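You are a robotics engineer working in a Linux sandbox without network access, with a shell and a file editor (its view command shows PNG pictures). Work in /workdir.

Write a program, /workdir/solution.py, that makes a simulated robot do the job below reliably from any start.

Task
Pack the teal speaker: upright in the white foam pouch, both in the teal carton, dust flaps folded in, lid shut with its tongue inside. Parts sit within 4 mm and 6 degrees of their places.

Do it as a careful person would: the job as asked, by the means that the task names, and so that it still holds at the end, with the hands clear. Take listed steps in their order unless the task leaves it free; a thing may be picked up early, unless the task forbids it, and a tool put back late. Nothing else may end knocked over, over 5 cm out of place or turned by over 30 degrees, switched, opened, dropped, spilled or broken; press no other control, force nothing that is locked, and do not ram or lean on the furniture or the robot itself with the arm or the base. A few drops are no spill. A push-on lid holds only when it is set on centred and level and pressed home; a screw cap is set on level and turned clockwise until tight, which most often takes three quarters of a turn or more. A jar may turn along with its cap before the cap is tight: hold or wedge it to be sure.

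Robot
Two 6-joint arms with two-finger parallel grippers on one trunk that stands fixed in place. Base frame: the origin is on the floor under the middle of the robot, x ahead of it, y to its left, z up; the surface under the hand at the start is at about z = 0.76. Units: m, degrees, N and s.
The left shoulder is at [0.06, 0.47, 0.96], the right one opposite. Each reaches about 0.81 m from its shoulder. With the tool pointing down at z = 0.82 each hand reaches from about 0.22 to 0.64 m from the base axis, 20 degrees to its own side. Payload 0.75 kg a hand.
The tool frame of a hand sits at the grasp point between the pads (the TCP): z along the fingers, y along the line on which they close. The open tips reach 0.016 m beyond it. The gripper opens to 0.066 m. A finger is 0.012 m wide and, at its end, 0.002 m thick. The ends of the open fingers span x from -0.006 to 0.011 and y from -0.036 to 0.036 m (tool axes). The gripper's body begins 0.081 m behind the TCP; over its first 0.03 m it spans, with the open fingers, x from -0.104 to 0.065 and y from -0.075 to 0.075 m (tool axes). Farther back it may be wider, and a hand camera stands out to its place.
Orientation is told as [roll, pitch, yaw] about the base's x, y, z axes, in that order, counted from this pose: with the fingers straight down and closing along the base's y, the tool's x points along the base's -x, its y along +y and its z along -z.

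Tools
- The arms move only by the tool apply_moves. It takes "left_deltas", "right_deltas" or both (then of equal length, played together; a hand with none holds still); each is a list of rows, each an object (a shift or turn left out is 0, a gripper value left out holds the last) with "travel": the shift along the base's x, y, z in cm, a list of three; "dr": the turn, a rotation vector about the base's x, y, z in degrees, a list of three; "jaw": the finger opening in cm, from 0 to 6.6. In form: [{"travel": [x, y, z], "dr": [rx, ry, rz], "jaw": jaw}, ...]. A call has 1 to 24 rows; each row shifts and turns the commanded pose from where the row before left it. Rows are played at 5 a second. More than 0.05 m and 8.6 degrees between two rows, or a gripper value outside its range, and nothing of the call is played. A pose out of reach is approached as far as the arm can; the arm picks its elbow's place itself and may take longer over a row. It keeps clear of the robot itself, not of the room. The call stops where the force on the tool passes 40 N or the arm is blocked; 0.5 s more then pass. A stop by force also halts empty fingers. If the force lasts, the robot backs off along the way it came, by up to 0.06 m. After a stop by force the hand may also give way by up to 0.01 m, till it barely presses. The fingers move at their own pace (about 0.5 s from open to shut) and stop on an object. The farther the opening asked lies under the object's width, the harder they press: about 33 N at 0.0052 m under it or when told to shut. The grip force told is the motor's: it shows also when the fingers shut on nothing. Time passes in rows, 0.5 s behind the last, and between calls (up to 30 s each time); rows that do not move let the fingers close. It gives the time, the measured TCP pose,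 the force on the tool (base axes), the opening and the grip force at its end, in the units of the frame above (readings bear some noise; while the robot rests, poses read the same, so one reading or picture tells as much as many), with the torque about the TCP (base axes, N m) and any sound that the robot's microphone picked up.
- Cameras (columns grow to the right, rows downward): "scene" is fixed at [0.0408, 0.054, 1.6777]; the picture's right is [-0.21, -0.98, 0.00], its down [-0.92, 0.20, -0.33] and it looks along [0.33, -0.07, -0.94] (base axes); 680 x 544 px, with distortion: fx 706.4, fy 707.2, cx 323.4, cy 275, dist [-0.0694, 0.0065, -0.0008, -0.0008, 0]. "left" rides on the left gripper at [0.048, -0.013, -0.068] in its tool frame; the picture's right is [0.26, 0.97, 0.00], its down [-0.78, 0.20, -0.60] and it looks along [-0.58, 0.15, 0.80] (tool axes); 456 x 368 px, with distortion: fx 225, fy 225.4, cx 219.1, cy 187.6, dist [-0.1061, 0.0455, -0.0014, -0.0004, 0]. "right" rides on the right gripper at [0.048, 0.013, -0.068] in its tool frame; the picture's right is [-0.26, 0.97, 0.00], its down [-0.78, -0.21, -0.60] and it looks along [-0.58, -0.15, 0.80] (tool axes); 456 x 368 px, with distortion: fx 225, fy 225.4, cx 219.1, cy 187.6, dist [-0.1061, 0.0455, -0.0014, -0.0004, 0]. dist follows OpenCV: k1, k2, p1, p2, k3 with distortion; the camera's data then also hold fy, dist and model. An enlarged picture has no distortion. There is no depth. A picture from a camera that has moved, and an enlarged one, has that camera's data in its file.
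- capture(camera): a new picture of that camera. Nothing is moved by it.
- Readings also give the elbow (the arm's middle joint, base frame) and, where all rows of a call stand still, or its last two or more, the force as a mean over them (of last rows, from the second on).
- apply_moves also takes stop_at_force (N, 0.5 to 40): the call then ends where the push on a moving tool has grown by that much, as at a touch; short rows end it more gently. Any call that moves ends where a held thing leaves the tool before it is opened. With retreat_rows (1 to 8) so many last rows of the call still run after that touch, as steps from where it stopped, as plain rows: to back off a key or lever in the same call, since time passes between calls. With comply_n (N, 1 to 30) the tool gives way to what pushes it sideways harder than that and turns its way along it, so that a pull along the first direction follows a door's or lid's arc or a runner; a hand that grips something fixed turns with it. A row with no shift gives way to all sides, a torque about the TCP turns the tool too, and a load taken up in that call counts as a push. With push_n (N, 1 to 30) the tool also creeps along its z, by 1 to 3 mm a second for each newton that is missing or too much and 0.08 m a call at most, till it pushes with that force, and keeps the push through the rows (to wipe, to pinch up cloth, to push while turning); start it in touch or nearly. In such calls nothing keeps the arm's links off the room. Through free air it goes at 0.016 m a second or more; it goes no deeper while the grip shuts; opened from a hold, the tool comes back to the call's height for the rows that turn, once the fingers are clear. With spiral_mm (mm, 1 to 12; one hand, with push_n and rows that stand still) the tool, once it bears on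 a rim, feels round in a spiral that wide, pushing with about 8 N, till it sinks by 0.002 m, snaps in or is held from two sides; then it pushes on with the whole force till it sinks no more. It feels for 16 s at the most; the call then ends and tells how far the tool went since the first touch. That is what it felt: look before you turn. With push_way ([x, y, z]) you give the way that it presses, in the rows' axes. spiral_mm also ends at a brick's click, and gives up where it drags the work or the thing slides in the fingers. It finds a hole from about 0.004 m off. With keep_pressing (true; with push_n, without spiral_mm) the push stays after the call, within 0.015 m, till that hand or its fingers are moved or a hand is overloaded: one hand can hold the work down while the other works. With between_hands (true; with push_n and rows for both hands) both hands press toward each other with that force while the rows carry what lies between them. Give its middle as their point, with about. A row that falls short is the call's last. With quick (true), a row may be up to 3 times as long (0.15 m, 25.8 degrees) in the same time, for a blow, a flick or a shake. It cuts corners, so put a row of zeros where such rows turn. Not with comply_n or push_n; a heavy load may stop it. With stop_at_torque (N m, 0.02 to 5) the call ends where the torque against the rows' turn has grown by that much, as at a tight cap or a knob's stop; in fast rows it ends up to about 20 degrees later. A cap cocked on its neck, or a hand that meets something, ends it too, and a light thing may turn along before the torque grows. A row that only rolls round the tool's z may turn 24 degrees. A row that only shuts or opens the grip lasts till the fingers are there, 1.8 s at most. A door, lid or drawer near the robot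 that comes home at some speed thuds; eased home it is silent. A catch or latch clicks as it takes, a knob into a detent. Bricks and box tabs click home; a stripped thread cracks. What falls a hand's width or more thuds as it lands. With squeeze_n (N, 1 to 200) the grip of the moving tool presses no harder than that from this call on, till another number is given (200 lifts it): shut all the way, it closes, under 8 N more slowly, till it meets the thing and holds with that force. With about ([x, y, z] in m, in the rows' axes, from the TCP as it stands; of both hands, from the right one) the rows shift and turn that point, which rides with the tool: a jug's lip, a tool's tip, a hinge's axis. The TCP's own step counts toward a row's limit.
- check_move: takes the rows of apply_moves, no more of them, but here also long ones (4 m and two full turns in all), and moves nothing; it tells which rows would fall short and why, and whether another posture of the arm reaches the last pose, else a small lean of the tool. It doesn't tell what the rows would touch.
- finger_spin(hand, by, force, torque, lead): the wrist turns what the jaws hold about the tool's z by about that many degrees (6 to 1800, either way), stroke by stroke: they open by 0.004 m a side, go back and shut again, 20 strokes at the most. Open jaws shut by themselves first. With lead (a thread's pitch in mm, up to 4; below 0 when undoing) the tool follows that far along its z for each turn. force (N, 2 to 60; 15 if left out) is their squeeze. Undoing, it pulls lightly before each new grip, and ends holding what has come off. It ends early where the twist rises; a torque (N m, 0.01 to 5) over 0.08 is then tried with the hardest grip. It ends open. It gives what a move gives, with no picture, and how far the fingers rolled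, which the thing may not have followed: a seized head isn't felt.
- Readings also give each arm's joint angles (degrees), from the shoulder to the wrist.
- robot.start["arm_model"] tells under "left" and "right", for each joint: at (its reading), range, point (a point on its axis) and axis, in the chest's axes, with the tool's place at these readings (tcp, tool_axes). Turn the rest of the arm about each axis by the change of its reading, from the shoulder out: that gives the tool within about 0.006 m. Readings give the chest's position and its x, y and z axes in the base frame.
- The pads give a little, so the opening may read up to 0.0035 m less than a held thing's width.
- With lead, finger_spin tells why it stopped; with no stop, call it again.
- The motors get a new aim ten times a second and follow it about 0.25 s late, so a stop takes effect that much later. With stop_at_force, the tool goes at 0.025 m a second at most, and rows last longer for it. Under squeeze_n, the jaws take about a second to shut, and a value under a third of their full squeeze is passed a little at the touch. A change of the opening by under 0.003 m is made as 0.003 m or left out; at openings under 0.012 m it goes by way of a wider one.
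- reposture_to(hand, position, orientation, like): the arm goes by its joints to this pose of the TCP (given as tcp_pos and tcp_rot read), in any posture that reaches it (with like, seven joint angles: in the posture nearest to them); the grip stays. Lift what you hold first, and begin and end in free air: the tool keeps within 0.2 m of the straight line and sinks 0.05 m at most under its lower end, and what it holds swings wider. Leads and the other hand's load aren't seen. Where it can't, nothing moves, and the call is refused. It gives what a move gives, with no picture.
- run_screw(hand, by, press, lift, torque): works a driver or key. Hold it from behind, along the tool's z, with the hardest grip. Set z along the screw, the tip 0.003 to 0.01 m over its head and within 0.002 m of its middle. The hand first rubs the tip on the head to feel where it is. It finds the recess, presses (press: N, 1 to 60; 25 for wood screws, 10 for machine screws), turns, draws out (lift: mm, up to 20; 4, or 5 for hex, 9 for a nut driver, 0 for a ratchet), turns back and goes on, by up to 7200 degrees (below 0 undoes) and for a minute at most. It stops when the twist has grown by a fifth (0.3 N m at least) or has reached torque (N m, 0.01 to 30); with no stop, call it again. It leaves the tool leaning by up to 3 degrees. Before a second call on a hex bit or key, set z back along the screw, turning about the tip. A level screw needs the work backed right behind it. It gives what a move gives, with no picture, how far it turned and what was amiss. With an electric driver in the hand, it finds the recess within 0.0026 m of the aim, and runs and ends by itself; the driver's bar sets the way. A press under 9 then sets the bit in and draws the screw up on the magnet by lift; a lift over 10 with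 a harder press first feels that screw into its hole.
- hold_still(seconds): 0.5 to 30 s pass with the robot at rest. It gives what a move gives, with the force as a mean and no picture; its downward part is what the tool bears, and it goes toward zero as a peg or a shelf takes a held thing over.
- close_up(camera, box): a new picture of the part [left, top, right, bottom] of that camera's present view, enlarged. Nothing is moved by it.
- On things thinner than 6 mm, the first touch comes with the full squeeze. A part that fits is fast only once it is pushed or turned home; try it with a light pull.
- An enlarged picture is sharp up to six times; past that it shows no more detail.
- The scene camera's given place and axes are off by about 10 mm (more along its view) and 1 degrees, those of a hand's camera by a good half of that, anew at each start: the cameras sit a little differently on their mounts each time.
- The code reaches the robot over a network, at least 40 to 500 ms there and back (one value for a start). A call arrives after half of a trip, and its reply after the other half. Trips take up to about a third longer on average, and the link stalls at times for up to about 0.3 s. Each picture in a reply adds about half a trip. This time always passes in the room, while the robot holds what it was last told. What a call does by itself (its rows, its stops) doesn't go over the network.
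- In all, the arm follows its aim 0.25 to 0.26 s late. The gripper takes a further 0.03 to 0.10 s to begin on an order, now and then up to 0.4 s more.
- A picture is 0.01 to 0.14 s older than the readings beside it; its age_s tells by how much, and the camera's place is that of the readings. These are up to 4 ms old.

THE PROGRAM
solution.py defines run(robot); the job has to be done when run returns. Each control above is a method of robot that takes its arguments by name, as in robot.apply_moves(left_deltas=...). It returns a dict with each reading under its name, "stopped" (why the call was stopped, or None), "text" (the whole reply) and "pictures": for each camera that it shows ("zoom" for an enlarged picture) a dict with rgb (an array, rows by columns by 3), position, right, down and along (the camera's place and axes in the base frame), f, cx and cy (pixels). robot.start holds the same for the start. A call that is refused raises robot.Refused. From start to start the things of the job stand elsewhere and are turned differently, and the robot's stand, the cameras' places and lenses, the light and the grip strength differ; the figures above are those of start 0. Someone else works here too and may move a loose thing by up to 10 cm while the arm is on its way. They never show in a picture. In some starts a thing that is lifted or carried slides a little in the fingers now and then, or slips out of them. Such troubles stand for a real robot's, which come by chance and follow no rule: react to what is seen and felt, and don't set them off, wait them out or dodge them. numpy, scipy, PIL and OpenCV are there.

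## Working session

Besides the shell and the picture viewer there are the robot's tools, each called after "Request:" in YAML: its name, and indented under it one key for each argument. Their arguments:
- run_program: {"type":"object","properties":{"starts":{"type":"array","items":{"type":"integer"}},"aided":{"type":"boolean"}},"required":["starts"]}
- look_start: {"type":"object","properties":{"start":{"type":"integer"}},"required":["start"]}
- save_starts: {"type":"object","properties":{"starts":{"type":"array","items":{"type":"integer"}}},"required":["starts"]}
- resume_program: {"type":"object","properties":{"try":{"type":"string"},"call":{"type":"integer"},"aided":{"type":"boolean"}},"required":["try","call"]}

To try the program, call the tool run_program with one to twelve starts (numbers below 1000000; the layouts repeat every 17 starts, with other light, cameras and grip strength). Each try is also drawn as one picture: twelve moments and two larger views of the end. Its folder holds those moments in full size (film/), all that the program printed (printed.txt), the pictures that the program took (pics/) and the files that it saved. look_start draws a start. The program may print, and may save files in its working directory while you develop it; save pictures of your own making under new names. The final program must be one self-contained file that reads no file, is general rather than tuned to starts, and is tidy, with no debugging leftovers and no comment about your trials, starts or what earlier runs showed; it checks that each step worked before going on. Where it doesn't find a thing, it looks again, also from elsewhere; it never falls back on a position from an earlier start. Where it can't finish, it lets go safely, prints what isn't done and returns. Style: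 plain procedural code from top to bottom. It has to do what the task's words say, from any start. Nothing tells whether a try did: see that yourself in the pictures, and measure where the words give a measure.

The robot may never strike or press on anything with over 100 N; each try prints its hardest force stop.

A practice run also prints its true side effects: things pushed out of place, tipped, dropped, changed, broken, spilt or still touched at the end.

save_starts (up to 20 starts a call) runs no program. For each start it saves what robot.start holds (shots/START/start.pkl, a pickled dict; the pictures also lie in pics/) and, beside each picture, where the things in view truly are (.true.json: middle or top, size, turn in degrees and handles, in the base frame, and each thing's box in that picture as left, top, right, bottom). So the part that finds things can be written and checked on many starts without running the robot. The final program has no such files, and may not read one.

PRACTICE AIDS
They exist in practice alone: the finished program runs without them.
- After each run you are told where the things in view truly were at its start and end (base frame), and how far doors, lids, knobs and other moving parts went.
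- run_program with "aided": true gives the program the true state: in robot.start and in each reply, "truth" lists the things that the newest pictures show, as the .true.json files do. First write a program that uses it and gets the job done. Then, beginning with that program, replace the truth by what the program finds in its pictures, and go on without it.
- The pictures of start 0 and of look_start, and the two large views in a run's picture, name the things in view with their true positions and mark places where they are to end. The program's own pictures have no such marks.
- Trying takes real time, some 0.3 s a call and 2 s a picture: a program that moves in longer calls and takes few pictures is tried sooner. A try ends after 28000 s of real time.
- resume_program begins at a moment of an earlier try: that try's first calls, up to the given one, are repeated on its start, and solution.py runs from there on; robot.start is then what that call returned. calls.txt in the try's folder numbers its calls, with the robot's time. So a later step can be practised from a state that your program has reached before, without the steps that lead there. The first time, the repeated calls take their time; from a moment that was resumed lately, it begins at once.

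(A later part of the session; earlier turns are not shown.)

```bash
cd /workdir && cat src/f_plan.py src/g_carry.py src/z_run.py
```

```text
# ---------------------------------------------------------------- planning

GRIP_DEPTH = {'speaker': 0.017, 'pouch': 0.020, 'carton': 0.017}
GRIP_LINE = {'speaker': -0.0008, 'pouch': 0, 'carton': 0.0343}     # the carton is held by its front wall
OFF_MIDDLE = {'pouch': 0.0023, 'carton': 0.0028}                   # a part that sits farther off is centred
SLIDE = {'pouch': [0.0003], 'carton': [0.00035, 0.0007]}           # how far each slides for a degree of slant
HAND_BOXES = np.array([[(-0.006, -0.041, 0.004), (0.011, 0.041, 0.016)],        # fingers
                       [(-0.013, -0.050, -0.014), (0.014, 0.050, 0.004)],
                       [(-0.023, -0.062, -0.039), (0.019, 0.062, -0.014)],
                       [(-0.030, -0.075, -0.081), (0.026, 0.075, -0.039)],
                       [(0.020, -0.035, -0.100), (0.085, 0.035, -0.052)],       # camera
                       [(-0.104, -0.075, -0.200), (0.085, 0.075, -0.081)]])     # body


def obstacles(things, but=()):
    points = [apply(thing['pose'], thing['points']) for thing in things.values()
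              if thing['pose'] is not None and thing['name'] not in but]
    return np.concatenate(points + [[(0, 0, 1)]])


def room(points, T, boxes):
    """The least distance from some points to boxes that stand at the pose T."""
    P = apply(inv(T), points)[:, None]
    return norm(np.maximum(np.maximum(boxes[:, 0] - P, P - boxes[:, 1]), 0), axis=2).min()


def boxes_of(thing):
    """One box round a thing's body and one round what stands out from its top."""
    V, top = thing['mesh']['V'], HEIGHT[thing['name']]
    body = np.array([*HALF_SIZE[thing['name']], top])
    upper = V[V[:, 2] > top - 0.002]
    return np.array([[body * [-1, -1, 0], body], [upper.min(0), upper.max(0)]])


def room_from_above(points, thing, place):
    """The room round a thing at some place, whatever the heights."""
    return room(points, place, boxes_of(thing) * [1, 1, 0] + [[0, 0, -1], [0, 0, 1]])


def is_overhung(things, name):
    """Whether the carton's lid or a flap is in the way over a thing."""
    points = obstacles(things, but=[name])
    return room_from_above(points[points[:, 2] > TABLE + 0.11], things[name], things[name]['pose']) < 0.006


def room_for(arm, points, H):
    """The room round a hand at the pose H and round what it holds, which may slide down in the fingers."""
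    if not arm['held']:
        return room(points, H, HAND_BOXES)
    load = boxes_of(arm['held']) - [[0, 0, 0.015], [0, 0, 0]]
    return min(room(points, H, HAND_BOXES), room(points, H @ arm['hold'], load))


def pose_cost(arm, points, H, point, most):
    """How awkward a working pose is; infinite where it is out of reach or too tight."""
    near = norm(H[:2, 3] - arm['shoulder'][:2]) < 0.7
    pose = leaned(arm, H, point, most, LOWEST[2] + 3 * DEG) if near else None
    gap = -1 if pose is None else room(np.r_[points, points - [0, 0, 0.03]], pose, HAND_BOXES)
    if gap < 0.004 or not reaches(arm, pose, 3 * DEG):
        return np.inf
    q = joints_for(arm, pose)
    return (tilt_of(pose @ inv(H)) / DEG + max(0, 0.02 - gap) / 0.004
            + (max(0, EASY_ELBOW - q[2]) / (7 * DEG)) ** 2 + (q[5] / (120 * DEG)) ** 2)


def grips(arms, things, name):
    """The ways to hold a thing across its width, as (cost, arm, the thing's pose in the hand)."""
    thing = things[name]
    if thing['pose'] is None:
        return [(0, arm, arm['hold']) for arm in arms if arm['held'] is thing]
    if is_overhung(things, name):
        return []
    points, found = obstacles(things, but=[name]), []
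    middle = [0, GRIP_LINE[name], HEIGHT[name] - GRIP_DEPTH[name]]
    pitches = np.array([0, -10, 10] if name == 'carton' else [0, -10, 10, -20, 20]) * DEG
    for arm, flip, pitch in itertools.product(arms, FLIPS, pitches):
        grip = frame(flip[:3, :3] @ ry(pitch) @ DOWN, middle) @ frame(p=-TIP)
        cost = pose_cost(arm, points, thing['pose'] @ grip, TIP, 5 * DEG) + abs(pitch) / (9 * DEG)
        found += [(cost, arm, inv(grip))] if cost < np.inf else []
    return found


def best_way(options, points, places, heights):
    """The cheapest of some grips to bring a thing down at one of some places, as (cost, arm, hold, place)."""
    best = (np.inf, None, None, None)
    for (cost, arm, hold), place in itertools.product(options, places):
        for height, most, weight in zip(heights, (6 * DEG, 1.5 * DEG), (0.4, 1)):
            if cost < best[0]:
                cost += weight * pose_cost(arm, points, place @ shift(z=height) @ inv(hold), hold[:3, 3], most)
        if cost < best[0]:
            best = (cost, arm, hold, place)
    return best


def way_into(arms, things, name, container):
    rim = HEIGHT[container]
    places = [] if is_overhung(things, container) else [things[container]['pose'] @ flip for flip in FLIPS]
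    return best_way(grips(arms, things, name), obstacles(things, but=[name, container]), places,
                    (rim + 0.006, rim + GRIP_DEPTH[name] - HEIGHT[name]))


def transfers(things):
    return [pair for pair in (('speaker', 'pouch'), ('pouch', 'carton')) if pair[0] in things]


def with_pose(things, name, pose):
    return {**things, name: dict(things[name], pose=pose)}


def at_berth(carton):
    """Whether the carton stands where both arms can work on its lid."""
    off = to_six(inv(carton['berth']) @ carton['pose'])
    return norm(off[:2]) < 0.03 and abs(off[5]) < 9 * DEG


def way_to_berth(arms, things):
    carton, points = things['carton'], obstacles(things, but=['carton'])
    free = room_from_above(points, carton, carton['berth']) > 0.012
    return best_way(grips(arms, things, 'carton'), points, [carton['berth']] * int(free), (0.005, 0))


def hitch(arms, things):
    """How awkward the steps that remain are; a next step that no arm can make counts heavily."""
    cost, most = (min(way_into(arms, things, 'speaker', 'pouch')[0], 60), 8) if 'speaker' in things else (0, 20)
    if not at_berth(things['carton']):
        cost += min(way_to_berth(arms, things)[0] / 4, most)
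        things = with_pose(things, 'carton', things['carton']['berth'])
    return cost + (min(way_into(arms, things, 'pouch', 'carton')[0], most) if 'pouch' in things else 0)


def free_places(arms, things, area, name):
    """Free places for a thing on the bench, those that both arms reach well first."""
    points, found = obstacles(things, but=[name]), []
    if name == 'pouch':
        points = np.r_[points, apply(things['carton']['berth'], things['carton']['points'])]
    for yaw in np.arange(0, 360 if name == 'carton' else 180, 30) * DEG:
        half = np.abs(rz(yaw)[:2, :2]) @ HALF_SIZE[name]
        for x, y in itertools.product(*map(np.arange, area[0] + half, area[1] - half, (0.02, 0.02))):
            place = frame(rz(yaw), [x, y, TABLE])
            gap = room_from_above(points, things[name], place)
            far = max(norm((place[:3, 3] - arm['shoulder'])[:2]) for arm in arms)
            if gap > 0.02:
                found.append((max(far, 0.52) + max(0, 0.055 - gap), place))
    return [place for _, place in sorted(found, key=lambda entry: entry[0])]


def way_aside(arms, things, area, name):
    """The best place to set a thing down for what follows, as (cost, arm, hold, place)."""
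    options, points = grips(arms, things, name), obstacles(things, but=[name])
    places = free_places(arms, things, area, name) if options else []
    if name == 'carton' and way_to_berth(arms, things)[1]:
        places.insert(0, things[name]['berth'])
    best, tried = (np.inf, None, None, None), 0
    for place in places:
        cost, arm, hold, place = best_way(options, points, [place @ flip for flip in FLIPS[:1 + (name != 'carton')]],
                                          (0.02, 0))
        if cost < np.inf:
            cost = cost / 2 + hitch(arms, with_pose(things, name, place))
            best, tried = min(best, (cost, arm, hold, place), key=lambda entry: entry[0]), tried + 1
        if tried > (20 if best[0] < 8 else 100):
            break
    return best


def centring_move(arms, things):
    """A move, as below, for a container in which a part has come to rest near an end, or else None.

    The container is let fall a few millimetres with one end low; the part then slides towards that end.
    """
    thing = things.get('pouch', things['carton'])
    name = thing['name']
    slants = [-off / slide for off, slide in zip(thing['seats'][:, 0], SLIDE[name]) if abs(off) > OFF_MIDDLE[name]]
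    if not slants or thing['carried'] > 6:
        return None
    slant = np.clip(slants[0], -12, 12) * DEG
    place = thing.get('berth', thing['pose']) @ frame(ry(slant), [0, 0, 0.0075 + HALF_SIZE[name][0] * abs(slant)])
    way = best_way(grips(arms, things, name), obstacles(things, but=[name]), [place], (0.02, 0))
    return (name, *way[1:]) if way[0] < 15 else None


def next_move(arms, things, area):
    """What to carry next, as (name, arm, hold, goal); the goal is a container's name or a place.

    The carton goes to its berth while it is still empty, so that nothing shifts in it afterwards.
    """
    name, goal = transfers(things)[0] if transfers(things) else (None, 'carton')
    if goal == 'carton' and not at_berth(things['carton']):
        name, cost, (arm, hold, goal) = 'carton', hitch(arms, things), way_to_berth(arms, things)[1:]
    else:
        cost, arm, hold, _ = way_into(arms, things, name, goal)
    if arm and cost < 7:
        return name, arm, hold, goal
    moves = [(hitch(arms, things), name, arm, hold, goal)] if arm else []
    for other in ('pouch', 'speaker', 'carton'):
        if other in things and all(move[0] > (7 if other == 'pouch' else 12) for move in moves):
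            cost, arm, hold, place = way_aside(arms, things, area, other)
            moves += [(cost + 3 + 3 * things[other]['carried'], other, arm, hold, place)] if arm else []
    if not moves:
        raise Trouble('no arm can move the %s on' % name)
    return min(moves, key=lambda entry: entry[0])[1:]


# ---------------------------------------------------------------- picking and placing

CARRY_HEIGHTS = (0.11, 0.135, 0.16, 0.19, 0.215, 0.24)
SEAT = 0.004                                                         # the height of a container's floor
OPENING = {'speaker': WIDE, 'pouch': WIDE, 'carton': 0.026}
CLEARANCE = {'speaker': 0.006, 'pouch': 0.002, 'carton': 0.008}      # beside each open finger
LIFT = {'speaker': 0.02, 'pouch': 0.02, 'carton': 0.006}             # over the free bench
RELEASE = {'speaker': 0.057, 'pouch': WIDE, 'carton': 0.020}
OVER_RIM = {'pouch': 0.004, 'carton': 0.0075}                        # fingers that open lower would wedge


def travel(arm, things, H, heights, **options):
    """Go to the pose H at the lowest of some heights that clears the things."""
    points = obstacles(things)
    for height in heights:
        via = [lifted(arm, hand(arm), height), lifted(arm, H, height)]
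        if all(room_for(arm, points, hand(arm, q)) > 0.01 for q in line_to(arm, via[1], 0.015, via[0])):
            break
    move(arm, [*via, H], step=0.025 if arm['held'] else 0.035, **options)


def lower(arm, above, H, point, aside=np.inf):
    """Go down from one pose to another; come back and return False if the hand stays high or strays aside."""
    now, sag = hand(arm), arm['sag']
    goal = frame((now @ inv(above))[:3, :3], apply(H, point)) @ frame(p=-apply(H, point)) @ H
    for _ in range(2):
        move(arm, [goal], step=0.012)
        miss = apply(hand(arm), point) - apply(H, point)
        if abs(miss @ H[:3, 1]) > aside:
            break
        if miss[2] < 0.006:
            return True
    arm['sag'] = sag
    move(arm, [now])
    return False


def pick(arm, things, name, hold):
    """Take a thing so that it has the pose 'hold' in the hand."""
    thing, entry = things[name], GRIP_DEPTH[name] + 0.006

    def over(rise, lean):
        return within_reach(arm, shift(z=rise) @ thing['pose'] @ inv(hold), TIP, lean * DEG)

    for _ in range(4):
        view_from_above(arm, things, name, yaw_of(thing['pose'] @ inv(hold) @ frame(DOWN)), doubt=0.03)
        if room(obstacles(things, but=[name]), over(0, 8), HAND_BOXES) < 0.001:
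            raise Trouble('there is no room for the hand round the %s' % name)
        seen = thing['pose']
        move(arm, [over(entry + 0.015, 16)], jaw=OPENING[name])
        look(arm, things, name, doubt=0.008, needed=name != 'carton')
        if norm((thing['pose'] - seen)[:2, 3]) > 0.008:
            continue
        above, astride = over(entry, 10), over(entry - 0.009, 10)
        move(arm, [above], step=0.015)
        settle(arm, above, TIP, within=0.35 * CLEARANCE[name])
        if lower(arm, above, astride, TIP, CLEARANCE[name]) and lower(arm, astride, over(0, 8), TIP):
            break
    else:
        raise Trouble('the fingers do not get round the %s' % name)
    settle(arm, over(0, 8), TIP, within=0.003 if name == 'carton' else 0.0013, below=0.004)
    set_jaw(arm, 0, squeeze_n=25 if name == 'speaker' or thing['contents'] else 3 if name == 'pouch' else 12)
    arm.update(held=thing, hold=inv(hand(arm)) @ thing['pose'], origin=thing['pose'])
    thing.update(pose=None, touches=thing['touches'] + 1)
    if name == 'pouch' and thing['contents']:
        reshape(thing, [0.92])
    move(arm, [lifted(arm, hand(arm), LIFT[name])], step=0.012)
    check_load(arm)


def let_go(arm):
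    """Open the fingers a little and rise; returns the load's last pose."""
    name, pose = arm['held']['name'], hand(arm) @ arm['hold']
    set_jaw(arm, RELEASE[name])
    forget_load(arm)
    move(arm, [lifted(arm, hand(arm), apply(hand(arm), TIP)[2] - TABLE + 0.04)], step=0.015)
    return pose


def load_at(arm, pose, lean):
    return within_reach(arm, pose @ inv(arm['hold']), arm['hold'][:3, 3], lean * DEG)


def set_down(arm, things, place):
    """Stand the load on the bench."""
    thing, lift = arm['held'], LIFT[arm['held']['name']]
    travel(arm, things, load_at(arm, shift(z=lift) @ place, 10), (lift, *CARRY_HEIGHTS))
    measure_hold(arm, things, hand_picture(arm, np.zeros((0, 3)))[0])
    move(arm, [load_at(arm, shift(z=-0.0015) @ place, 3)], step=0.008, touching=True)
    pose = let_go(arm)
    thing.update(pose=frame(rz(yaw_of(pose)), [*pose[:2, 3], TABLE]), carried=thing['carried'] + 1)
    if not thing['contents']:
        view_from_above(arm, things, thing['name'])
    elif not shows_speaker(arm, things, thing['name']):
        raise Trouble('the speaker is not seen in the %s' % thing['name'])


def side_view(arm, things, container, H):
    """The pose beside H from which the camera best fixes a container's place past the load, and how firmly."""
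    thing, points, found = things[container], obstacles(things), [(-np.inf, 0, H)]
    for aside, back, height in itertools.product((-0.115, -0.085, 0.085, 0.115), (-0.035, -0.005, 0.025),
                                                 (0.11, 0.15, 0.19)):
        V = lifted(arm, frame(p=H[:3, :2] @ [back, aside] * [1, 1, 0]) @ H, height)
        if reaches(arm, V) and room_for(arm, points, V) > 0.012:
            T = inv(V @ arm['mount']) @ thing['pose']
            edges = outline(thing['mesh'], T, in_hand(arm), step=0.005)
            seen = is_strong(edges) & in_view(arm['lens'], pixels(arm['lens'], apply(T, edges['P'])), 12)
            rows = np.c_[edges['N'][:, :2], np.cross(edges['P'], edges['N'])[:, 2] / 0.03][seen]
            firmness = np.sqrt(abs(np.linalg.eigvalsh(rows.T @ rows)[0]))
            found.append((firmness - tilt_of(V @ inv(H)) / (15 * DEG) - 8 * height, firmness, V))
    return max(found, key=lambda entry: entry[0])[1:]


def put_into(arm, things, container):
    """Lower the load into a container till the fingertips are at the rim, and let it go."""
    thing, target, rim = arm['held'], things[container], HEIGHT[container]
    place = way_into([arm], things, thing['name'], container)[3]
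    if place is None:
        raise Trouble('the %s arm does not reach the %s' % (arm['side'], container))
    flip = inv(target['pose']) @ place

    def at(height, lean):
        return load_at(arm, target['pose'] @ flip @ shift(z=height), lean)

    def deepest():
        tips = apply(inv(arm['hold']), TIP + [(-0.005, 0, 0), (0.005, 0, 0)])
        return at(rim + OVER_RIM[container] - tips[:, 2].min(), 3)

    firmness, beside = side_view(arm, things, container, at(rim + 0.018, 15))
    if firmness > 2:
        travel(arm, things, beside, CARRY_HEIGHTS)
        look(arm, things, container, doubt=0.006)
    travel(arm, things, at(rim + 0.018, 15), CARRY_HEIGHTS)
    for _ in range(3):
        if not measure_hold(arm, things, hand_picture(arm, np.zeros((0, 3)))[0]):
            raise Trouble('the %s has moved in the fingers' % thing['name'])
        foot, above = arm['hold'][:3, 3], at(rim + 0.008, 8)
        move(arm, [above])
        settle(arm, above, foot, within=0.0012)
        if lower(arm, above, at(rim - 0.012, 6), foot):
            break
    else:
        raise Trouble('the %s does not enter the %s' % (thing['name'], container))
    target['touches'] += 1
    if not lower(arm, at(rim - 0.012, 6), shift(z=0.004) @ deepest(), foot):
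        raise Trouble('the %s sticks in the %s' % (thing['name'], container))
    look(arm, things, container, doubt=0.004, needed=False)
    settle(arm, deepest(), arm['hold'][:3, 3], within=0.001)
    let_go(arm)
    if not is_seated(arm, things, thing['name'], container):
        raise Trouble('the %s is not seen in the %s' % (thing['name'], container))


def shows_speaker(arm, things, container):
    """Look for the knob and key of a speaker that stands on a container's floor.

    Notes how far each part in the container sits from the middle of the one round it.
    """
    pic, T = view_from_above(arm, things, container)
    plain, nested = FIRST_FORM['pouch'], container == 'carton'
    wrap = [moved(pouch_mesh(plain), shift(z=SEAT))] * nested
    others = in_hand(arm) + [moved(things[container]['mesh'], T)]

    def controls(edges):
        return is_strong(edges) & (np.abs(edges['P'][:, :2]) < [0.03, 0.015]).all(1)

    def rim(edges):
        return edges['P'][:, 2] > HEIGHT['pouch'] - 0.0005

    U, _, quality = best_of(fit(pic, speaker_mesh, T @ shift(z=SEAT * (1 + nested)) @ flip, np.zeros(0),
                                others + [moved(mesh, T) for mesh in wrap], STANDING, 0.007, controls)
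                            for flip in FLIPS)
    places = [(inv(T) @ U)[:2, 3]]
    if quality < 0.55 or norm(places[0]) > 0.012:
        return False
    if nested:
        others.append(moved(speaker_mesh(), U))
        P = best_of(fit(pic, pouch_mesh, T @ shift(x, places[0][1] / 2, SEAT), plain, others,
                        STANDING + FORM_SPREAD['pouch'], 0.003, rim) for x in (0, -0.003, 0.003))[0]
        places.insert(0, (inv(T) @ P)[:2, 3])
    things[container].update(contents=[moved(speaker_mesh(), inv(T) @ U), *wrap],
                             seats=np.diff(places, axis=0, prepend=0))
    return True


def is_seated(arm, things, name, container):
    """See whether a thing sits in its container; if so, it is a part of that from now on."""
    things[name]['pose'] = None
    if shows_speaker(arm, things, container):
        del things[name]
    return name not in things


# ---------------------------------------------------------------- the job

def distance(arm, thing):
    return norm((thing['pose'][:3, 3] - arm['shoulder'])[:2])


def nearest(arms, thing):
    return min((arm for arm in arms if not arm['held']), key=lambda arm: distance(arm, thing))


def make_ready(arms, arm, things):
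    """Clear the way for an arm, and calibrate it if this is its first turn."""
    for other in arms:
        if other is not arm:
            park(other)
    if not arm['ready']:
        names = [name for name in things if name != 'speaker' and things[name]['pose'] is not None]
        get_ready(arm, things, min(names, key=lambda name: distance(arm, things[name]) - 0.15 * (name == 'pouch')))


def withdraw(arms):
    """Open the fingers that hold nothing, and park both hands; the carton is stood down where it is."""
    for arm in arms:
        drive(arm, [], touching=True)
        if arm['held'] and arm['held']['name'] == 'carton':
            move(arm, [shift(z=TABLE - apply(hand(arm), lowest_point(arm))[2]) @ hand(arm)], step=0.01, touching=True)
            let_go(arm)
        if arm['held'] and arm['gap'] < 0.03:
            forget_load(arm)
        if arm['shut'] and not arm['held']:
            set_jaw(arm, min(arm['gap'] + 0.014, WIDE))
        park(arm)
        if not arm['held'] and arm['gap'] < 0.06:
            set_jaw(arm, WIDE, squeeze_n=200)


def empty_hands(arms, things, area):
    """Set down what a hand still holds, at a free place or else where it came from."""
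    for arm in arms:
        if arm['held']:
            place = way_aside([arm], things, area, arm['held']['name'])[3]
            set_down(arm, things, arm['origin'] if place is None else place)


def survey(arms, things, bench, pic):
    """Lay out the work area; the first look of a hand shows the scene camera's error."""
    area, sighted = work_area(pic, things), things['pouch']['pose']
    make_ready(arms, nearest(arms, things['pouch']), things)
    error = (things['pouch']['pose'] - sighted)[:2, 3]
    for name in ('speaker', 'carton'):
        things[name]['pose'] = shift(*error) @ things[name]['pose']
    bench.update(area=area + error, error=error)
    things['carton']['berth'] = frame(rz(5 * DEG), [max(0.35, bench['area'][0, 0] + 0.062), 0.135, TABLE])


def take_stock(robot, arms, things, bench):
    """Find every thing anew, also one that has dropped into its container, and free the hands."""
    withdraw(arms)
    pic = robot.capture(camera='scene')['pictures']['scene']
    view, first = shift(*bench['error']) @ camera_of(pic), dict(transfers(things)[:1])
    for name in ('carton', 'pouch', 'speaker'):
        thing = things.get(name)
        if thing is None or any(arm['held'] is thing for arm in arms):
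            continue
        thing['touches'] += 1
        if name in first and bench['area'] is not None and things[first[name]]['pose'] is not None:
            arm, thing['pose'] = nearest(arms, things[first[name]]), None
            make_ready(arms, arm, things)
            if is_seated(arm, things, name, first[name]):
                continue
        pose = find_on_bench(pic, view, thing)
        thing['pose'] = find_by_hand(arms, thing) if pose is None else pose
        if name == 'pouch' and thing['contents']:
            arm = nearest(arms, thing)
            make_ready(arms, arm, things)
            if not shows_speaker(arm, things, name):
                thing.update(contents=[], seats=thing['seats'][:0])
                things['speaker'] = new_thing('speaker')
    if bench['area'] is None:
        survey(arms, things, bench, pic)
    empty_hands(arms, things, bench['area'])


def carry(arms, things, name, arm, hold, goal):
    """Bring a thing into a container, which the hand first measures with its view free, or to a place."""
    make_ready(arms, arm, things)
    if isinstance(goal, str):
        place = best_way([(0, arm, hold)], obstacles({}), [things[goal]['pose'] @ flip for flip in FLIPS],
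                         (HEIGHT[goal], HEIGHT[goal] / 3))[3]
        view_from_above(arm, things, goal, None if place is None else yaw_of(place @ inv(hold) @ frame(DOWN)), 0.03)
        pick(arm, things, name, hold)
        put_into(arm, things, goal)
    else:
        pick(arm, things, name, hold)
        set_down(arm, things, goal)


def pack(arms, things, area):
    """Put the speaker into the pouch and the pouch into the carton, and have that at its berth."""
    carton = things['carton']
    if carton['contents'] and carton['form'][LID] < 120 * DEG:
        return
    for _ in range(18):
        step = centring_move(arms, things)
        if not step and not transfers(things) and at_berth(carton):
            return
        carry(arms, things, *(step or next_move(arms, things, area)))
    raise Trouble('the things were moved about to no end')


def run(robot):
    arms, things = [new_arm(robot, side) for side in ('left', 'right')], {name: new_thing(name) for name in BUILD}
    bench, shut = dict(area=None, error=np.zeros(2)), False
    for _ in range(8):
        try:
            take_stock(robot, arms, things, bench)
            pack(arms, things, bench['area'])
            for arm in arms[::-1]:
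                make_ready(arms, arm, things)
            shut_carton(arms, things)
            shut = True
            break
        except (Trouble, robot.Refused) as trouble:
            print('Going on from a new look:', trouble)
    try:
        withdraw(arms)
        empty_hands(arms, things, bench['area'])
        withdraw(arms)
    except (Trouble, robot.Refused) as trouble:
        print('The hands are not clear:', trouble)
    undone = ['the %s is not in the %s' % pair for pair in transfers(things)] + ['the carton is not shut'] * (not shut)
    for name, off in zip(('pouch', 'speaker'), norm(things['carton']['seats'], axis=1)):
        print('The %s was last seen %.1f mm from its place.' % (name, 1000 * off))
        undone += ['the %s is not within 4 mm of its place' % name] * int(off > 0.004)
    print('Not done: ' + ', '.join(undone) if undone else 'The speaker is packed and the carton is shut.')
```

```bash
cd /workdir && sed -n 20,56p runs/066_start73/calls.txt | cut -c1-150; ls runs/066_start73/pics | sed -n 1,80p | tr '\n' ' '; cat dev/dbg.py; cat dev/exp.py | head -60; cat dev/mont.py
```

```text
20 57.4 s apply_moves
21 57.7 s close_up
22 63.6 s apply_moves
23 67.6 s apply_moves
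24 67.9 s close_up
25 70.1 s apply_moves
26 70.4 s close_up
27 72.0 s apply_moves
28 73.4 s apply_moves
29 75.1 s apply_moves
30 76.9 s apply_moves
31 78.5 s apply_moves
32 81.2 s apply_moves
33 82.2 s apply_moves
34 83.2 s apply_moves
35 84.6 s apply_moves
36 89.2 s apply_moves
37 91.3 s apply_moves
38 91.5 s capture
39 111.9 s apply_moves
40 112.2 s close_up
41 116.8 s apply_moves
42 119.6 s apply_moves
43 119.9 s capture
44 123.1 s apply_moves
45 126.5 s apply_moves
46 126.8 s capture
47 130.6 s apply_moves
48 133.4 s apply_moves
49 133.7 s capture
50 137.2 s apply_moves
51 140.6 s apply_moves
52 140.9 s capture
53 144.9 s apply_moves
54 145.9 s apply_moves
55 146.9 s apply_moves
56 147.2 s capture
000_left.json 000_left.png 000_right.json 000_right.png 000_scene.json 000_scene.png 006_scene.json 006_scene.png 007_zoom.json 007_zoom.png 010_zoom.json 010_zoom.png 011_zoom.json 011_zoom.png 014_zoom.json 014_zoom.png 016_zoom.json 016_zoom.png 018_zoom.json 018_zoom.png 020_zoom.json 020_zoom.png 023_zoom.json 023_zoom.png 025_zoom.json 025_zoom.png 028_zoom.json 028_zoom.png 032_zoom.json 032_zoom.png 035_zoom.json 035_zoom.png 050_scene.json 050_scene.png 053_zoom.json 053_zoom.png 057_left.json 057_left.png 061_left.json 061_left.png 065_right.json 065_right.png 069_right.json 069_right.png 073_scene.json 073_scene.png 076_zoom.json 076_zoom.png 079_left.json 079_left.png 083_left.json 083_left.png 087_right.json 087_right.png 091_right.json 091_right.png 095_scene.json 095_scene.png 098_zoom.json 098_zoom.png 101_left.json 101_left.png 105_left.json 105_left.png 108_right.json 108_right.png 112_right.json 112_right.png 116_scene.json 116_scene.png 119_zoom.json 119_zoom.png 122_left.json 122_left.png 125_left.json 125_left.png 129_right.json 129_right.png 132_right.json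 132_right.png """Development wrapper: logs truth, calls and fit overlays of main.py."""
import sys, time, pickle, os; sys.path.insert(0, '/workdir')
import numpy as np, cv2
import main as m
from main import *
from PIL import Image
np.set_printoptions(precision=2, suppress=True, linewidth=200)
S = dict(truth={}, n=0, calls=0, out=open('dbg.txt', 'w'), t0=time.time(), fits=[])
NAMES = {'teal carton': 'carton', 'white foam pouch': 'pouch', 'teal speaker': 'speaker', 'left teal dust flap': 'f+', 'right teal dust flap': 'f-', 'teal carton lid': 'lid', 'tongue of the teal carton': 'tongue'}
def log(*a):
    print(f"[{S['calls']}]", *a, file=S['out'], flush=True)
def note(r):
    for t in r.get('truth') or []:
        if t['name'] in NAMES: S['truth'][NAMES[t['name']]] = t
def state(only=None):
    o = []
    for n, t in sorted(S['truth'].items()):
        if only and n not in only: continue
        o.append(f"{n} {t['now']}" if 'now' in t else f"{n[:3]} {np.round(np.array(t['centre'])*1000).astype(int).tolist()} {t.get('yaw')} t{t.get('tilt')}")
    return ' '.join(o)
FOLDS = ('f+', 'f-', 'lid', 'tongue')
def true_pose(n):
    t = S['truth'][n]; return frame(rz(t['yaw']*DEG), [*t['centre'][:2], t['centre'][2]-t['size'][2]/2])
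def six(T): x = to_six(T); return np.r_[x[:3]*1000, x[3:]/DEG]
class TimeUp(Exception): pass
class Proxy:
    def __init__(s, robot): s.r = robot; s.start = robot.start; s.Refused = robot.Refused; note(robot.start)
    def __getattr__(s, k):
        f = getattr(s.r, k)
        def call(**kw):
            r = f(**kw); S['calls'] += 1; note(r); S['clock'] = r.get('clock', S.get('clock', 0)); S['reply'] = r
            extra = [l for l in r['text'].split('\n') if l and not l.startswith(('left_', 'right_', 'chest', 'clock', 'taken', 'left joints', 'right joints', 'truth')) and 'times;' not in l]
            extra = [l for l in extra if not l.startswith('stops so far')]
            if r.get('stopped') or extra: log('  !', k, r.get('stopped'), ' | '.join(extra)[:300])
            if S['clock'] > S.get('limit', 9e9) and not S.get('over'): S['over'] = True; raise TimeUp()
            return r
        return call
def overlay(pic, mesh, T, others, q):
    img = pic['rgb'].copy()
    try: e = m.outline(mesh, T, others)
    except Exception: return
    for p, s in zip(pixels(pic, apply(T, e['P'])), is_strong(e)):
        if np.abs(p).max() < 3000: cv2.circle(img, tuple(np.round(p*16).astype(int)), 16, (255, 0, 0) if s else (0, 0, 255), -1, cv2.LINE_AA, 4)
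    cv2.putText(img, f"{S['n']} c{S['calls']} q{q:.2f}", (4, 16), 0, 0.55, (255, 255, 0), 2)
    Image.fromarray(img).save(f"fit_{S['n']:03d}.jpg", quality=85); S['n'] += 1
_fit = m.fit
def fit(pic, build, T, form, others, *a, **k):
    U, f, q = _fit(pic, build, T, form, others, *a, **k); overlay(pic, build(f), U, others, q); S['q'] = q; S['form'] = f; S.setdefault('qs', []).append(q)
    return U, f, q
m.fit = fit
def wrap(name, before=None, after=None):
    f = getattr(m, name)
    def g(*a, **k):
        x = before(*a, **k) if before else None
        try: r = f(*a, **k)
        except Trouble as e: log('FAIL', name, e, 'fit', S['n']-1, round(S.get('q', 0), 2)); raise
        if after: after(x, r, *a, **k)
        return r
    setattr(m, name, g); globals()[name] = g
def clock(): return S.get('clock', 0)
def now(): return f't={clock()} real={time.time()-S["t0"]:.0f}'
def after_look(before, r, arm, things, name, *a, **k):
    if r[1] is None: return log('look', arm['side'][0], name, 'fit', S['n']-1, f"q{S['q']:.2f}", 'NONE')
    T = hand(arm) @ arm['mount'] @ r[1]
    log('look', arm['side'][0], name, 'fit', S['n']-1, f"q{S['q']:.2f}", 'change', six(inv(before) @ things[name]['pose'])[[0, 1, 2, 5]].round(1), 'tilt', (T[:2, 2]/DEG).round(1),
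        *(('vs truth', ((things[name]['pose']-true_pose(name))[:3, 3]*1000).round(1)) if name in S['truth'] else ()),
        *(('folds', (things[name]['form']/DEG).round(1), state(FOLDS)) if name == 'carton' and not arm['held'] else ()))
wrap('look', lambda arm, things, name, *a, **k: things[name]['pose'], after_look)
wrap('find_fingers', None, lambda x, r, arm: log('fingers', arm['side'][0], f'q{S["q"]:.2f}', six(inv(arm['given']) @ arm['mount'])[:3]))
wrap('find_on_bench', None, lambda x, r, pic, view, thing: log('bench', thing['name'], 'fit', S['n']-1, f"q{S.get('q', 0):.2f}", None if r is None else six(r)[[0, 1, 5]].round(), state([thing['name']])))
err = lambda arm, H, point: ((apply(hand(arm), point)-apply(H, point))*1000).round(1)
def before_settle(arm, H, point, **k): S['settle'] = (H, point, [err(arm, H, point)])
def after_settle(x, r, arm, H, point, **k): log('  settle', *S.pop('settle')[2], 'turn', six(inv(H) @ hand(arm))[3:].round(1), 'elbow', round(arm['q'][2]/DEG))
wrap('settle', before_settle, after_settle)
wrap('drive', None, lambda x, r, arm, *a, **k: 'settle' in S and S['settle'][2].append(err(arm, *S['settle'][:2])))
wrap('set_jaw', None, lambda x, r, arm, gap, **k: log('  jaw', gap, k, arm['gap'], r.get(arm['side']+'_finger_force'), state(['carton', 'pouch', 'speaker', 'lid', 'tongue'] if len(S['world'][1]) == 1 else ['pouch', 'speaker'])))
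wrap('lower', None, lambda x, r, arm, above, H, point, *a: log('  lower', r, err(arm, H, point)))
wrap('measure_hold', lambda arm, *a: arm['hold'], lambda x, r, arm, *a: log('  hold', r, 'fit', S['n']-1, f"q{S['q']:.2f}", 'gap', arm['gap'], 'change', six(inv(x @ shift(z=0.08)) @ arm['hold'] @ shift(z=0.08)).round(1), 'tips', (apply(inv(arm['hold']), TIP)*1000).round(1)))
wrap('next_move', None, lambda x, r, *a: log('== move', r[0], r[1]['side'], 'pitch', round(tilt_of(frame(DOWN) @ r[2])/DEG), r[3] if isinstance(r[3], str) else six(r[3])[[0, 1, 5]].round(), now()))
def rel(a, b):
    if a not in S['truth'] or b not in S['truth']: return ''
    x = six(inv(true_pose(b)) @ true_pose(a)); return np.r_[x[:3], (x[5]+90) % 180-90].round(1)
wrap('is_seated', None, lambda x, r, arm, things, name, c: log('SEAT', name, r, 'q', np.round(S['qs'][-2:], 2), 'seen', ((things[c]['contents'][0]['V'][:128].mean(0)-speaker_mesh()['V'][:128].mean(0))*1000).round(1) if r else '', 'true', rel('speaker', 'pouch'), rel('pouch', 'carton') if c == 'carton' else ''))
wrap('side_view', None, lambda x, r, *a: log('  side view firmness', round(r[0], 1)))
wrap('nudge', None, lambda x, r, arm, step, **k: log('  nudge', (step*1000).round(1), 'z', round(apply(hand(arm), TIP)[2]*1000-760, 1), state(['lid', 'tongue'])))
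wrap('survey', None, lambda x, r, arms, things, bench, pic: log('area', bench['area'].ravel().round(3)*1000, 'error', bench['error']*1000))
def checkpoint(tag):
    arms, things, bench = S['world']
    pickle.dump(([{k: v for k, v in arm.items() if k != 'robot'} for arm in arms], things, bench, S['truth']), open(f"ck_{S['calls']}.pkl", 'wb'))
    log('CK', tag, state(), *(('IN', rel('speaker', 'pouch'), rel('pouch', 'carton')) if len(things) == 1 else ()), now())
def restore(robot, run, call):
    arms, things, bench, truth = pickle.load(open(f'/workdir/runs/{run}/ck_{call}.pkl', 'rb'))
    S['calls'] = call; S['truth'] = truth; robot = Proxy(robot)
    for arm in arms: arm['robot'] = robot
    S['world'] = arms, things, bench
    return robot, arms, things, bench
wrap('take_stock', lambda robot, arms, things, bench: S.update(world=(arms, things, bench)), lambda x, r, *a: checkpoint('stock'))
for name in ('pick', 'carry', 'fold_flap', 'raise_lid', 'get_behind_lid', 'lower_lid', 'tuck_tongue', 'ease_off', 'shut_lid'):
    wrap(name, None, lambda x, r, *a, name=name, **k: checkpoint(name))
wrap('watch_lid', None, lambda x, r, *a, **k: log('  watch lid', round(r[0]/DEG, 1), 'tips', (r[1]*1000).round(1)))
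wrap('push_lid', None, lambda x, r, arm, angle: log('  push', round(angle/DEG, 1), 'tips', (apply(inv(arm['carton']) @ hand(arm), TIP)*1000).round(1), 'F', S['reply'].get(arm['side']+'_force')))
wrap('follow', None, lambda x, r, arm, poses, **k: log('  follow miss', err(arm, poses[-1], TIP), 'elbow', round(arm['q'][2]/DEG), state(['carton', 'lid', 'tongue'])))
wrap('centring_move', None, lambda x, r, *a: r and log('== CENTRE', r[1]['side'], 'slant', round(tilt_of(r[3])/DEG, 1), now()))
wrap('shows_speaker', None, lambda x, r, arm, things, c: log('  SHOWS', c, r, 'q', np.round(S['qs'][-2:], 2), 'seat', (things[c]['seats']*1000).round(1).ravel() if r else '', 'true', rel('speaker', 'pouch'), rel('pouch', 'carton') if c == 'carton' else ''))
S['moves'] = open('moves.txt', 'w')
def before_drive(arm, path, *a, **k): return arm['q'].copy(), arm['sag'].copy(), inverse(arm, arm['aim'])
def after_drive(x, r, arm, path, jaw=None, touching=False, rest=0, **k):
    if len(path): print(S['calls'], arm['side'][0], len(path), int(touching), int(bool(arm['held'])), rest, *(np.r_[x[0], x[1], x[2], path[-1], inverse(arm, arm['aim']), arm['q'], path[max(0, len(path)-4)]]/DEG).round(3), file=S['moves'], flush=True)
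wrap('drive', before_drive, after_drive)
wrap('get_ready', None, lambda x, r, arm, *a: log('READY', arm['side'][0], 'offset', (arm['offset']/DEG).round(1), 'trim', six(arm['trim']).round(1), len(arm['views'])))
import sys; sys.path.insert(0, '/workdir/dev')
import dbg
from dbg import *
m = dbg.m
def run(robot):
    robot, arms, things, bench = dbg.restore(robot, '063_start67', 231)
    front, rear = arms; carton = things['carton']
    rear['aim'] = shift(z=0.0048) @ rear['aim']
    def st(tag): robot.close_up(camera='left', box=[100, 60, 400, 330]); print(tag, state(['carton', 'lid', 'tongue']), flush=True)
    def flatten():
        for angle in (CLEAR_LID, PRESSED_LID) * 2 + (CLEAR_LID,): m.push_lid(rear, angle)
        m.expect(carton, lid=29, tongue=23)
        return m.watch_lid(front, things)[0]
    m.push_lid(rear, CLEAR_LID); m.push_lid(rear, PRESSED_LID)
    def point(lid, bend, under, out): return on_lid(LID_LENGTH, lid) + rx(lid - bend * DEG) @ [0, TONGUE_LENGTH, 0] + [0, out, -under]
    L = TUCK_LID
    ways = {
     'above': [point(L, 23, -0.005, -0.001), point(L, 23, 0.0, -0.001), point(L, 23, 0.004, -0.001), point(L, 23, 0.008, -0.001), point(L, 23, 0.011, -0.001)] + [point(L, b, u, 0) for b, u in np.linspace((51, 0.0052), (96, 0.0038), 8)],
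     'out': [point(L, 25, 0.004, 0.008), point(L, 25, 0.004, 0.004)] + [point(L, b, u, o) for b, u, o in np.linspace((25, 0.004, 0.0015), (51, 0.0065, 0.0008), 5)] + [point(L, b, u, 0) for b, u in np.linspace((58, 0.0062), (96, 0.0038), 7)],
     'plain': [point(L, 25, 0.006, 0.008), point(L, 25, 0.006, 0.004)] + [point(L, b, u, 0) for b, u in np.linspace((25, 0.006), (96, 0.0038), 12)]}
    for name in ('above', 'out', 'above', 'out', 'plain'):
        lid = flatten(); way = ways[name]
        for _ in range(3):
            if not -2 * DEG < lid - L < 1.5 * DEG:
                m.push_lid(rear, rear['at'] - np.clip(lid - L, -5 * DEG, 12 * DEG)); lid = m.watch_lid(front, things)[0]
        m.move(front, [tucking(things, way[0])], step=0.012); m.settle(front, tucking(things, way[0]), TIP, within=0.0015, below=0.003)
        tips = m.watch_lid(front, things)[1]; print('==', name, ((tips - way[0]) * 1000).round(1), state(['lid', 'tongue']))
        m.follow(front, [tucking(things, p) for p in way[1:6]], rest=1); st(' half')
        m.follow(front, [tucking(things, p) for p in way[6:]], rest=1); st(' end')
        m.leave_tongue(front, things)
import sys
from PIL import Image
def mont(files, out, cols=3, w=None):
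    ims=[Image.open(f).convert('RGB') if isinstance(f,str) else Image.fromarray(f) for f in files]
    if w: ims=[im.resize((w,int(im.size[1]*w/im.size[0])),Image.LANCZOS) for im in ims]
    W=max(i.size[0] for i in ims); H=max(i.size[1] for i in ims)
    rows=(len(ims)+cols-1)//cols
    M=Image.new('RGB',(W*cols,H*rows))
    for j,im in enumerate(ims): M.paste(im,((j%cols)*W,(j//cols)*H))
    M.save(out)
if __name__=='__main__':
    mont(sys.argv[4:],sys.argv[1],int(sys.argv[2]),int(sys.argv[3]) or None)
```

```bash
cd /workdir && R=runs/066_start73/pics; python dev/mont.py /tmp/m.png 3 456 $R/057_left.png $R/061_left.png $R/065_right.png $R/069_right.png $R/025_zoom.png $R/028_zoom.png; ls runs/061_start1006/pics | grep png | sed -n 14,30p | tr '\n' ' '; cat runs/066_start73/dbg.txt | sed -n 18,45p | cut -c1-200
```

```text
[24] look r speaker fit 33 q0.96 change [ 0.5 -1.7 -0.4 -0.2] tilt [-0.  0.] vs truth [-4.  -0.7 -0.4]
[26] look r speaker fit 34 q0.93 change [ 0.1 -0.3 -0.9 -0.1] tilt [ 0. -0.] vs truth [-3.7 -0.5 -1.3]
[27]   settle [-0.3 -0.2  0.3] turn [ 0.1  0.1 -0. ] elbow 82
[28]   lower True [ 0.2 -0.3  0.5]
[29]   lower True [0.4 0.5 0.8]
[29]   settle [0.4 0.5 0.8] turn [0.1 0.1 0.2] elbow 83
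[30]   jaw 0 {'squeeze_n': 25} 0.0515 22.6 pou [481, -149, 805] -92.0 t0 spe [348, -42, 808] 95.0 t0
[31] CK pick car [398, 143, 819] 32.0 t0 f+ 132.0 f- 132.0 lid 140.1 pou [481, -149, 805] -92.0 t0 spe [346, -44, 825] 95.0 t1 tongue 100.0 t=78.5 real=262
[31]   side view firmness 3.5
[32]   ! apply_moves stopped in row 8 (right hand): the held thing left the tool; the commanded pose is now the measured one stopped in row 8 (right hand): the held thing left the tool; the commanded 
[32] FAIL drive the right arm was stopped: stopped in row 8 (right hand): the held thing left the tool; the commanded pose is now the measured one fit 34 0.93
[32] FAIL drive the right arm was stopped: stopped in row 8 (right hand): the held thing left the tool; the commanded pose is now the measured one fit 34 0.93
[32] FAIL carry the right arm was stopped: stopped in row 8 (right hand): the held thing left the tool; the commanded pose is now the measured one fit 34 0.93
[35]   jaw 0.014 {} 0.0141 0.0 pou [481, -149, 805] -92.0 t0 spe [307, -50, 786] 42.0 t90
[37]   jaw 0.066 {'squeeze_n': 200} 0.0659 0.1 pou [481, -149, 805] -92.0 t0 spe [307, -50, 786] 42.0 t90
[38] bench carton fit 42 q0.27 [391. 143.  32.] car [398, 143, 819] 32.0 t0
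[38] bench pouch fit 50 q0.40 [ 478. -149.   88.] pou [481, -149, 805] -92.0 t0
[40] look r pouch fit 51 q1.00 change [-0.5 -0.1 -0.1 -0.2] tilt [ 0.1 -0. ] vs truth [-2.5 -0.3 -0.1]
[40]   SHOWS pouch False q [0. 0.] seat  true [ -92.9 -177.3  -22.   -46. ] 
[40] SEAT speaker False q [0. 0.] seen  true [ -92.9 -177.3  -22.   -46. ] 
[40] bench speaker fit 58 q0.12 None spe [307, -50, 786] 42.0 t90
[43] bench speaker fit 60 q0.15 None spe [307, -50, 786] 42.0 t90
[46] bench speaker fit 62 q0.06 None spe [307, -50, 786] 42.0 t90
[49] bench speaker fit 66 q0.10 None spe [307, -50, 786] 42.0 t90
[52] bench speaker fit 68 q0.17 None spe [307, -50, 786] 42.0 t90
[53] FAIL take_stock the speaker is not in sight fit 68 0.17
[56] bench carton fit 76 q0.24 [391. 143.  32.] car [398, 143, 819] 32.0 t0
[56] bench pouch fit 84 q0.40 [ 478. -149.   88.] pou [481, -149, 805] -92.0 t0ls: cannot access 'runs/061_start1006/pics': No such file or directory
```

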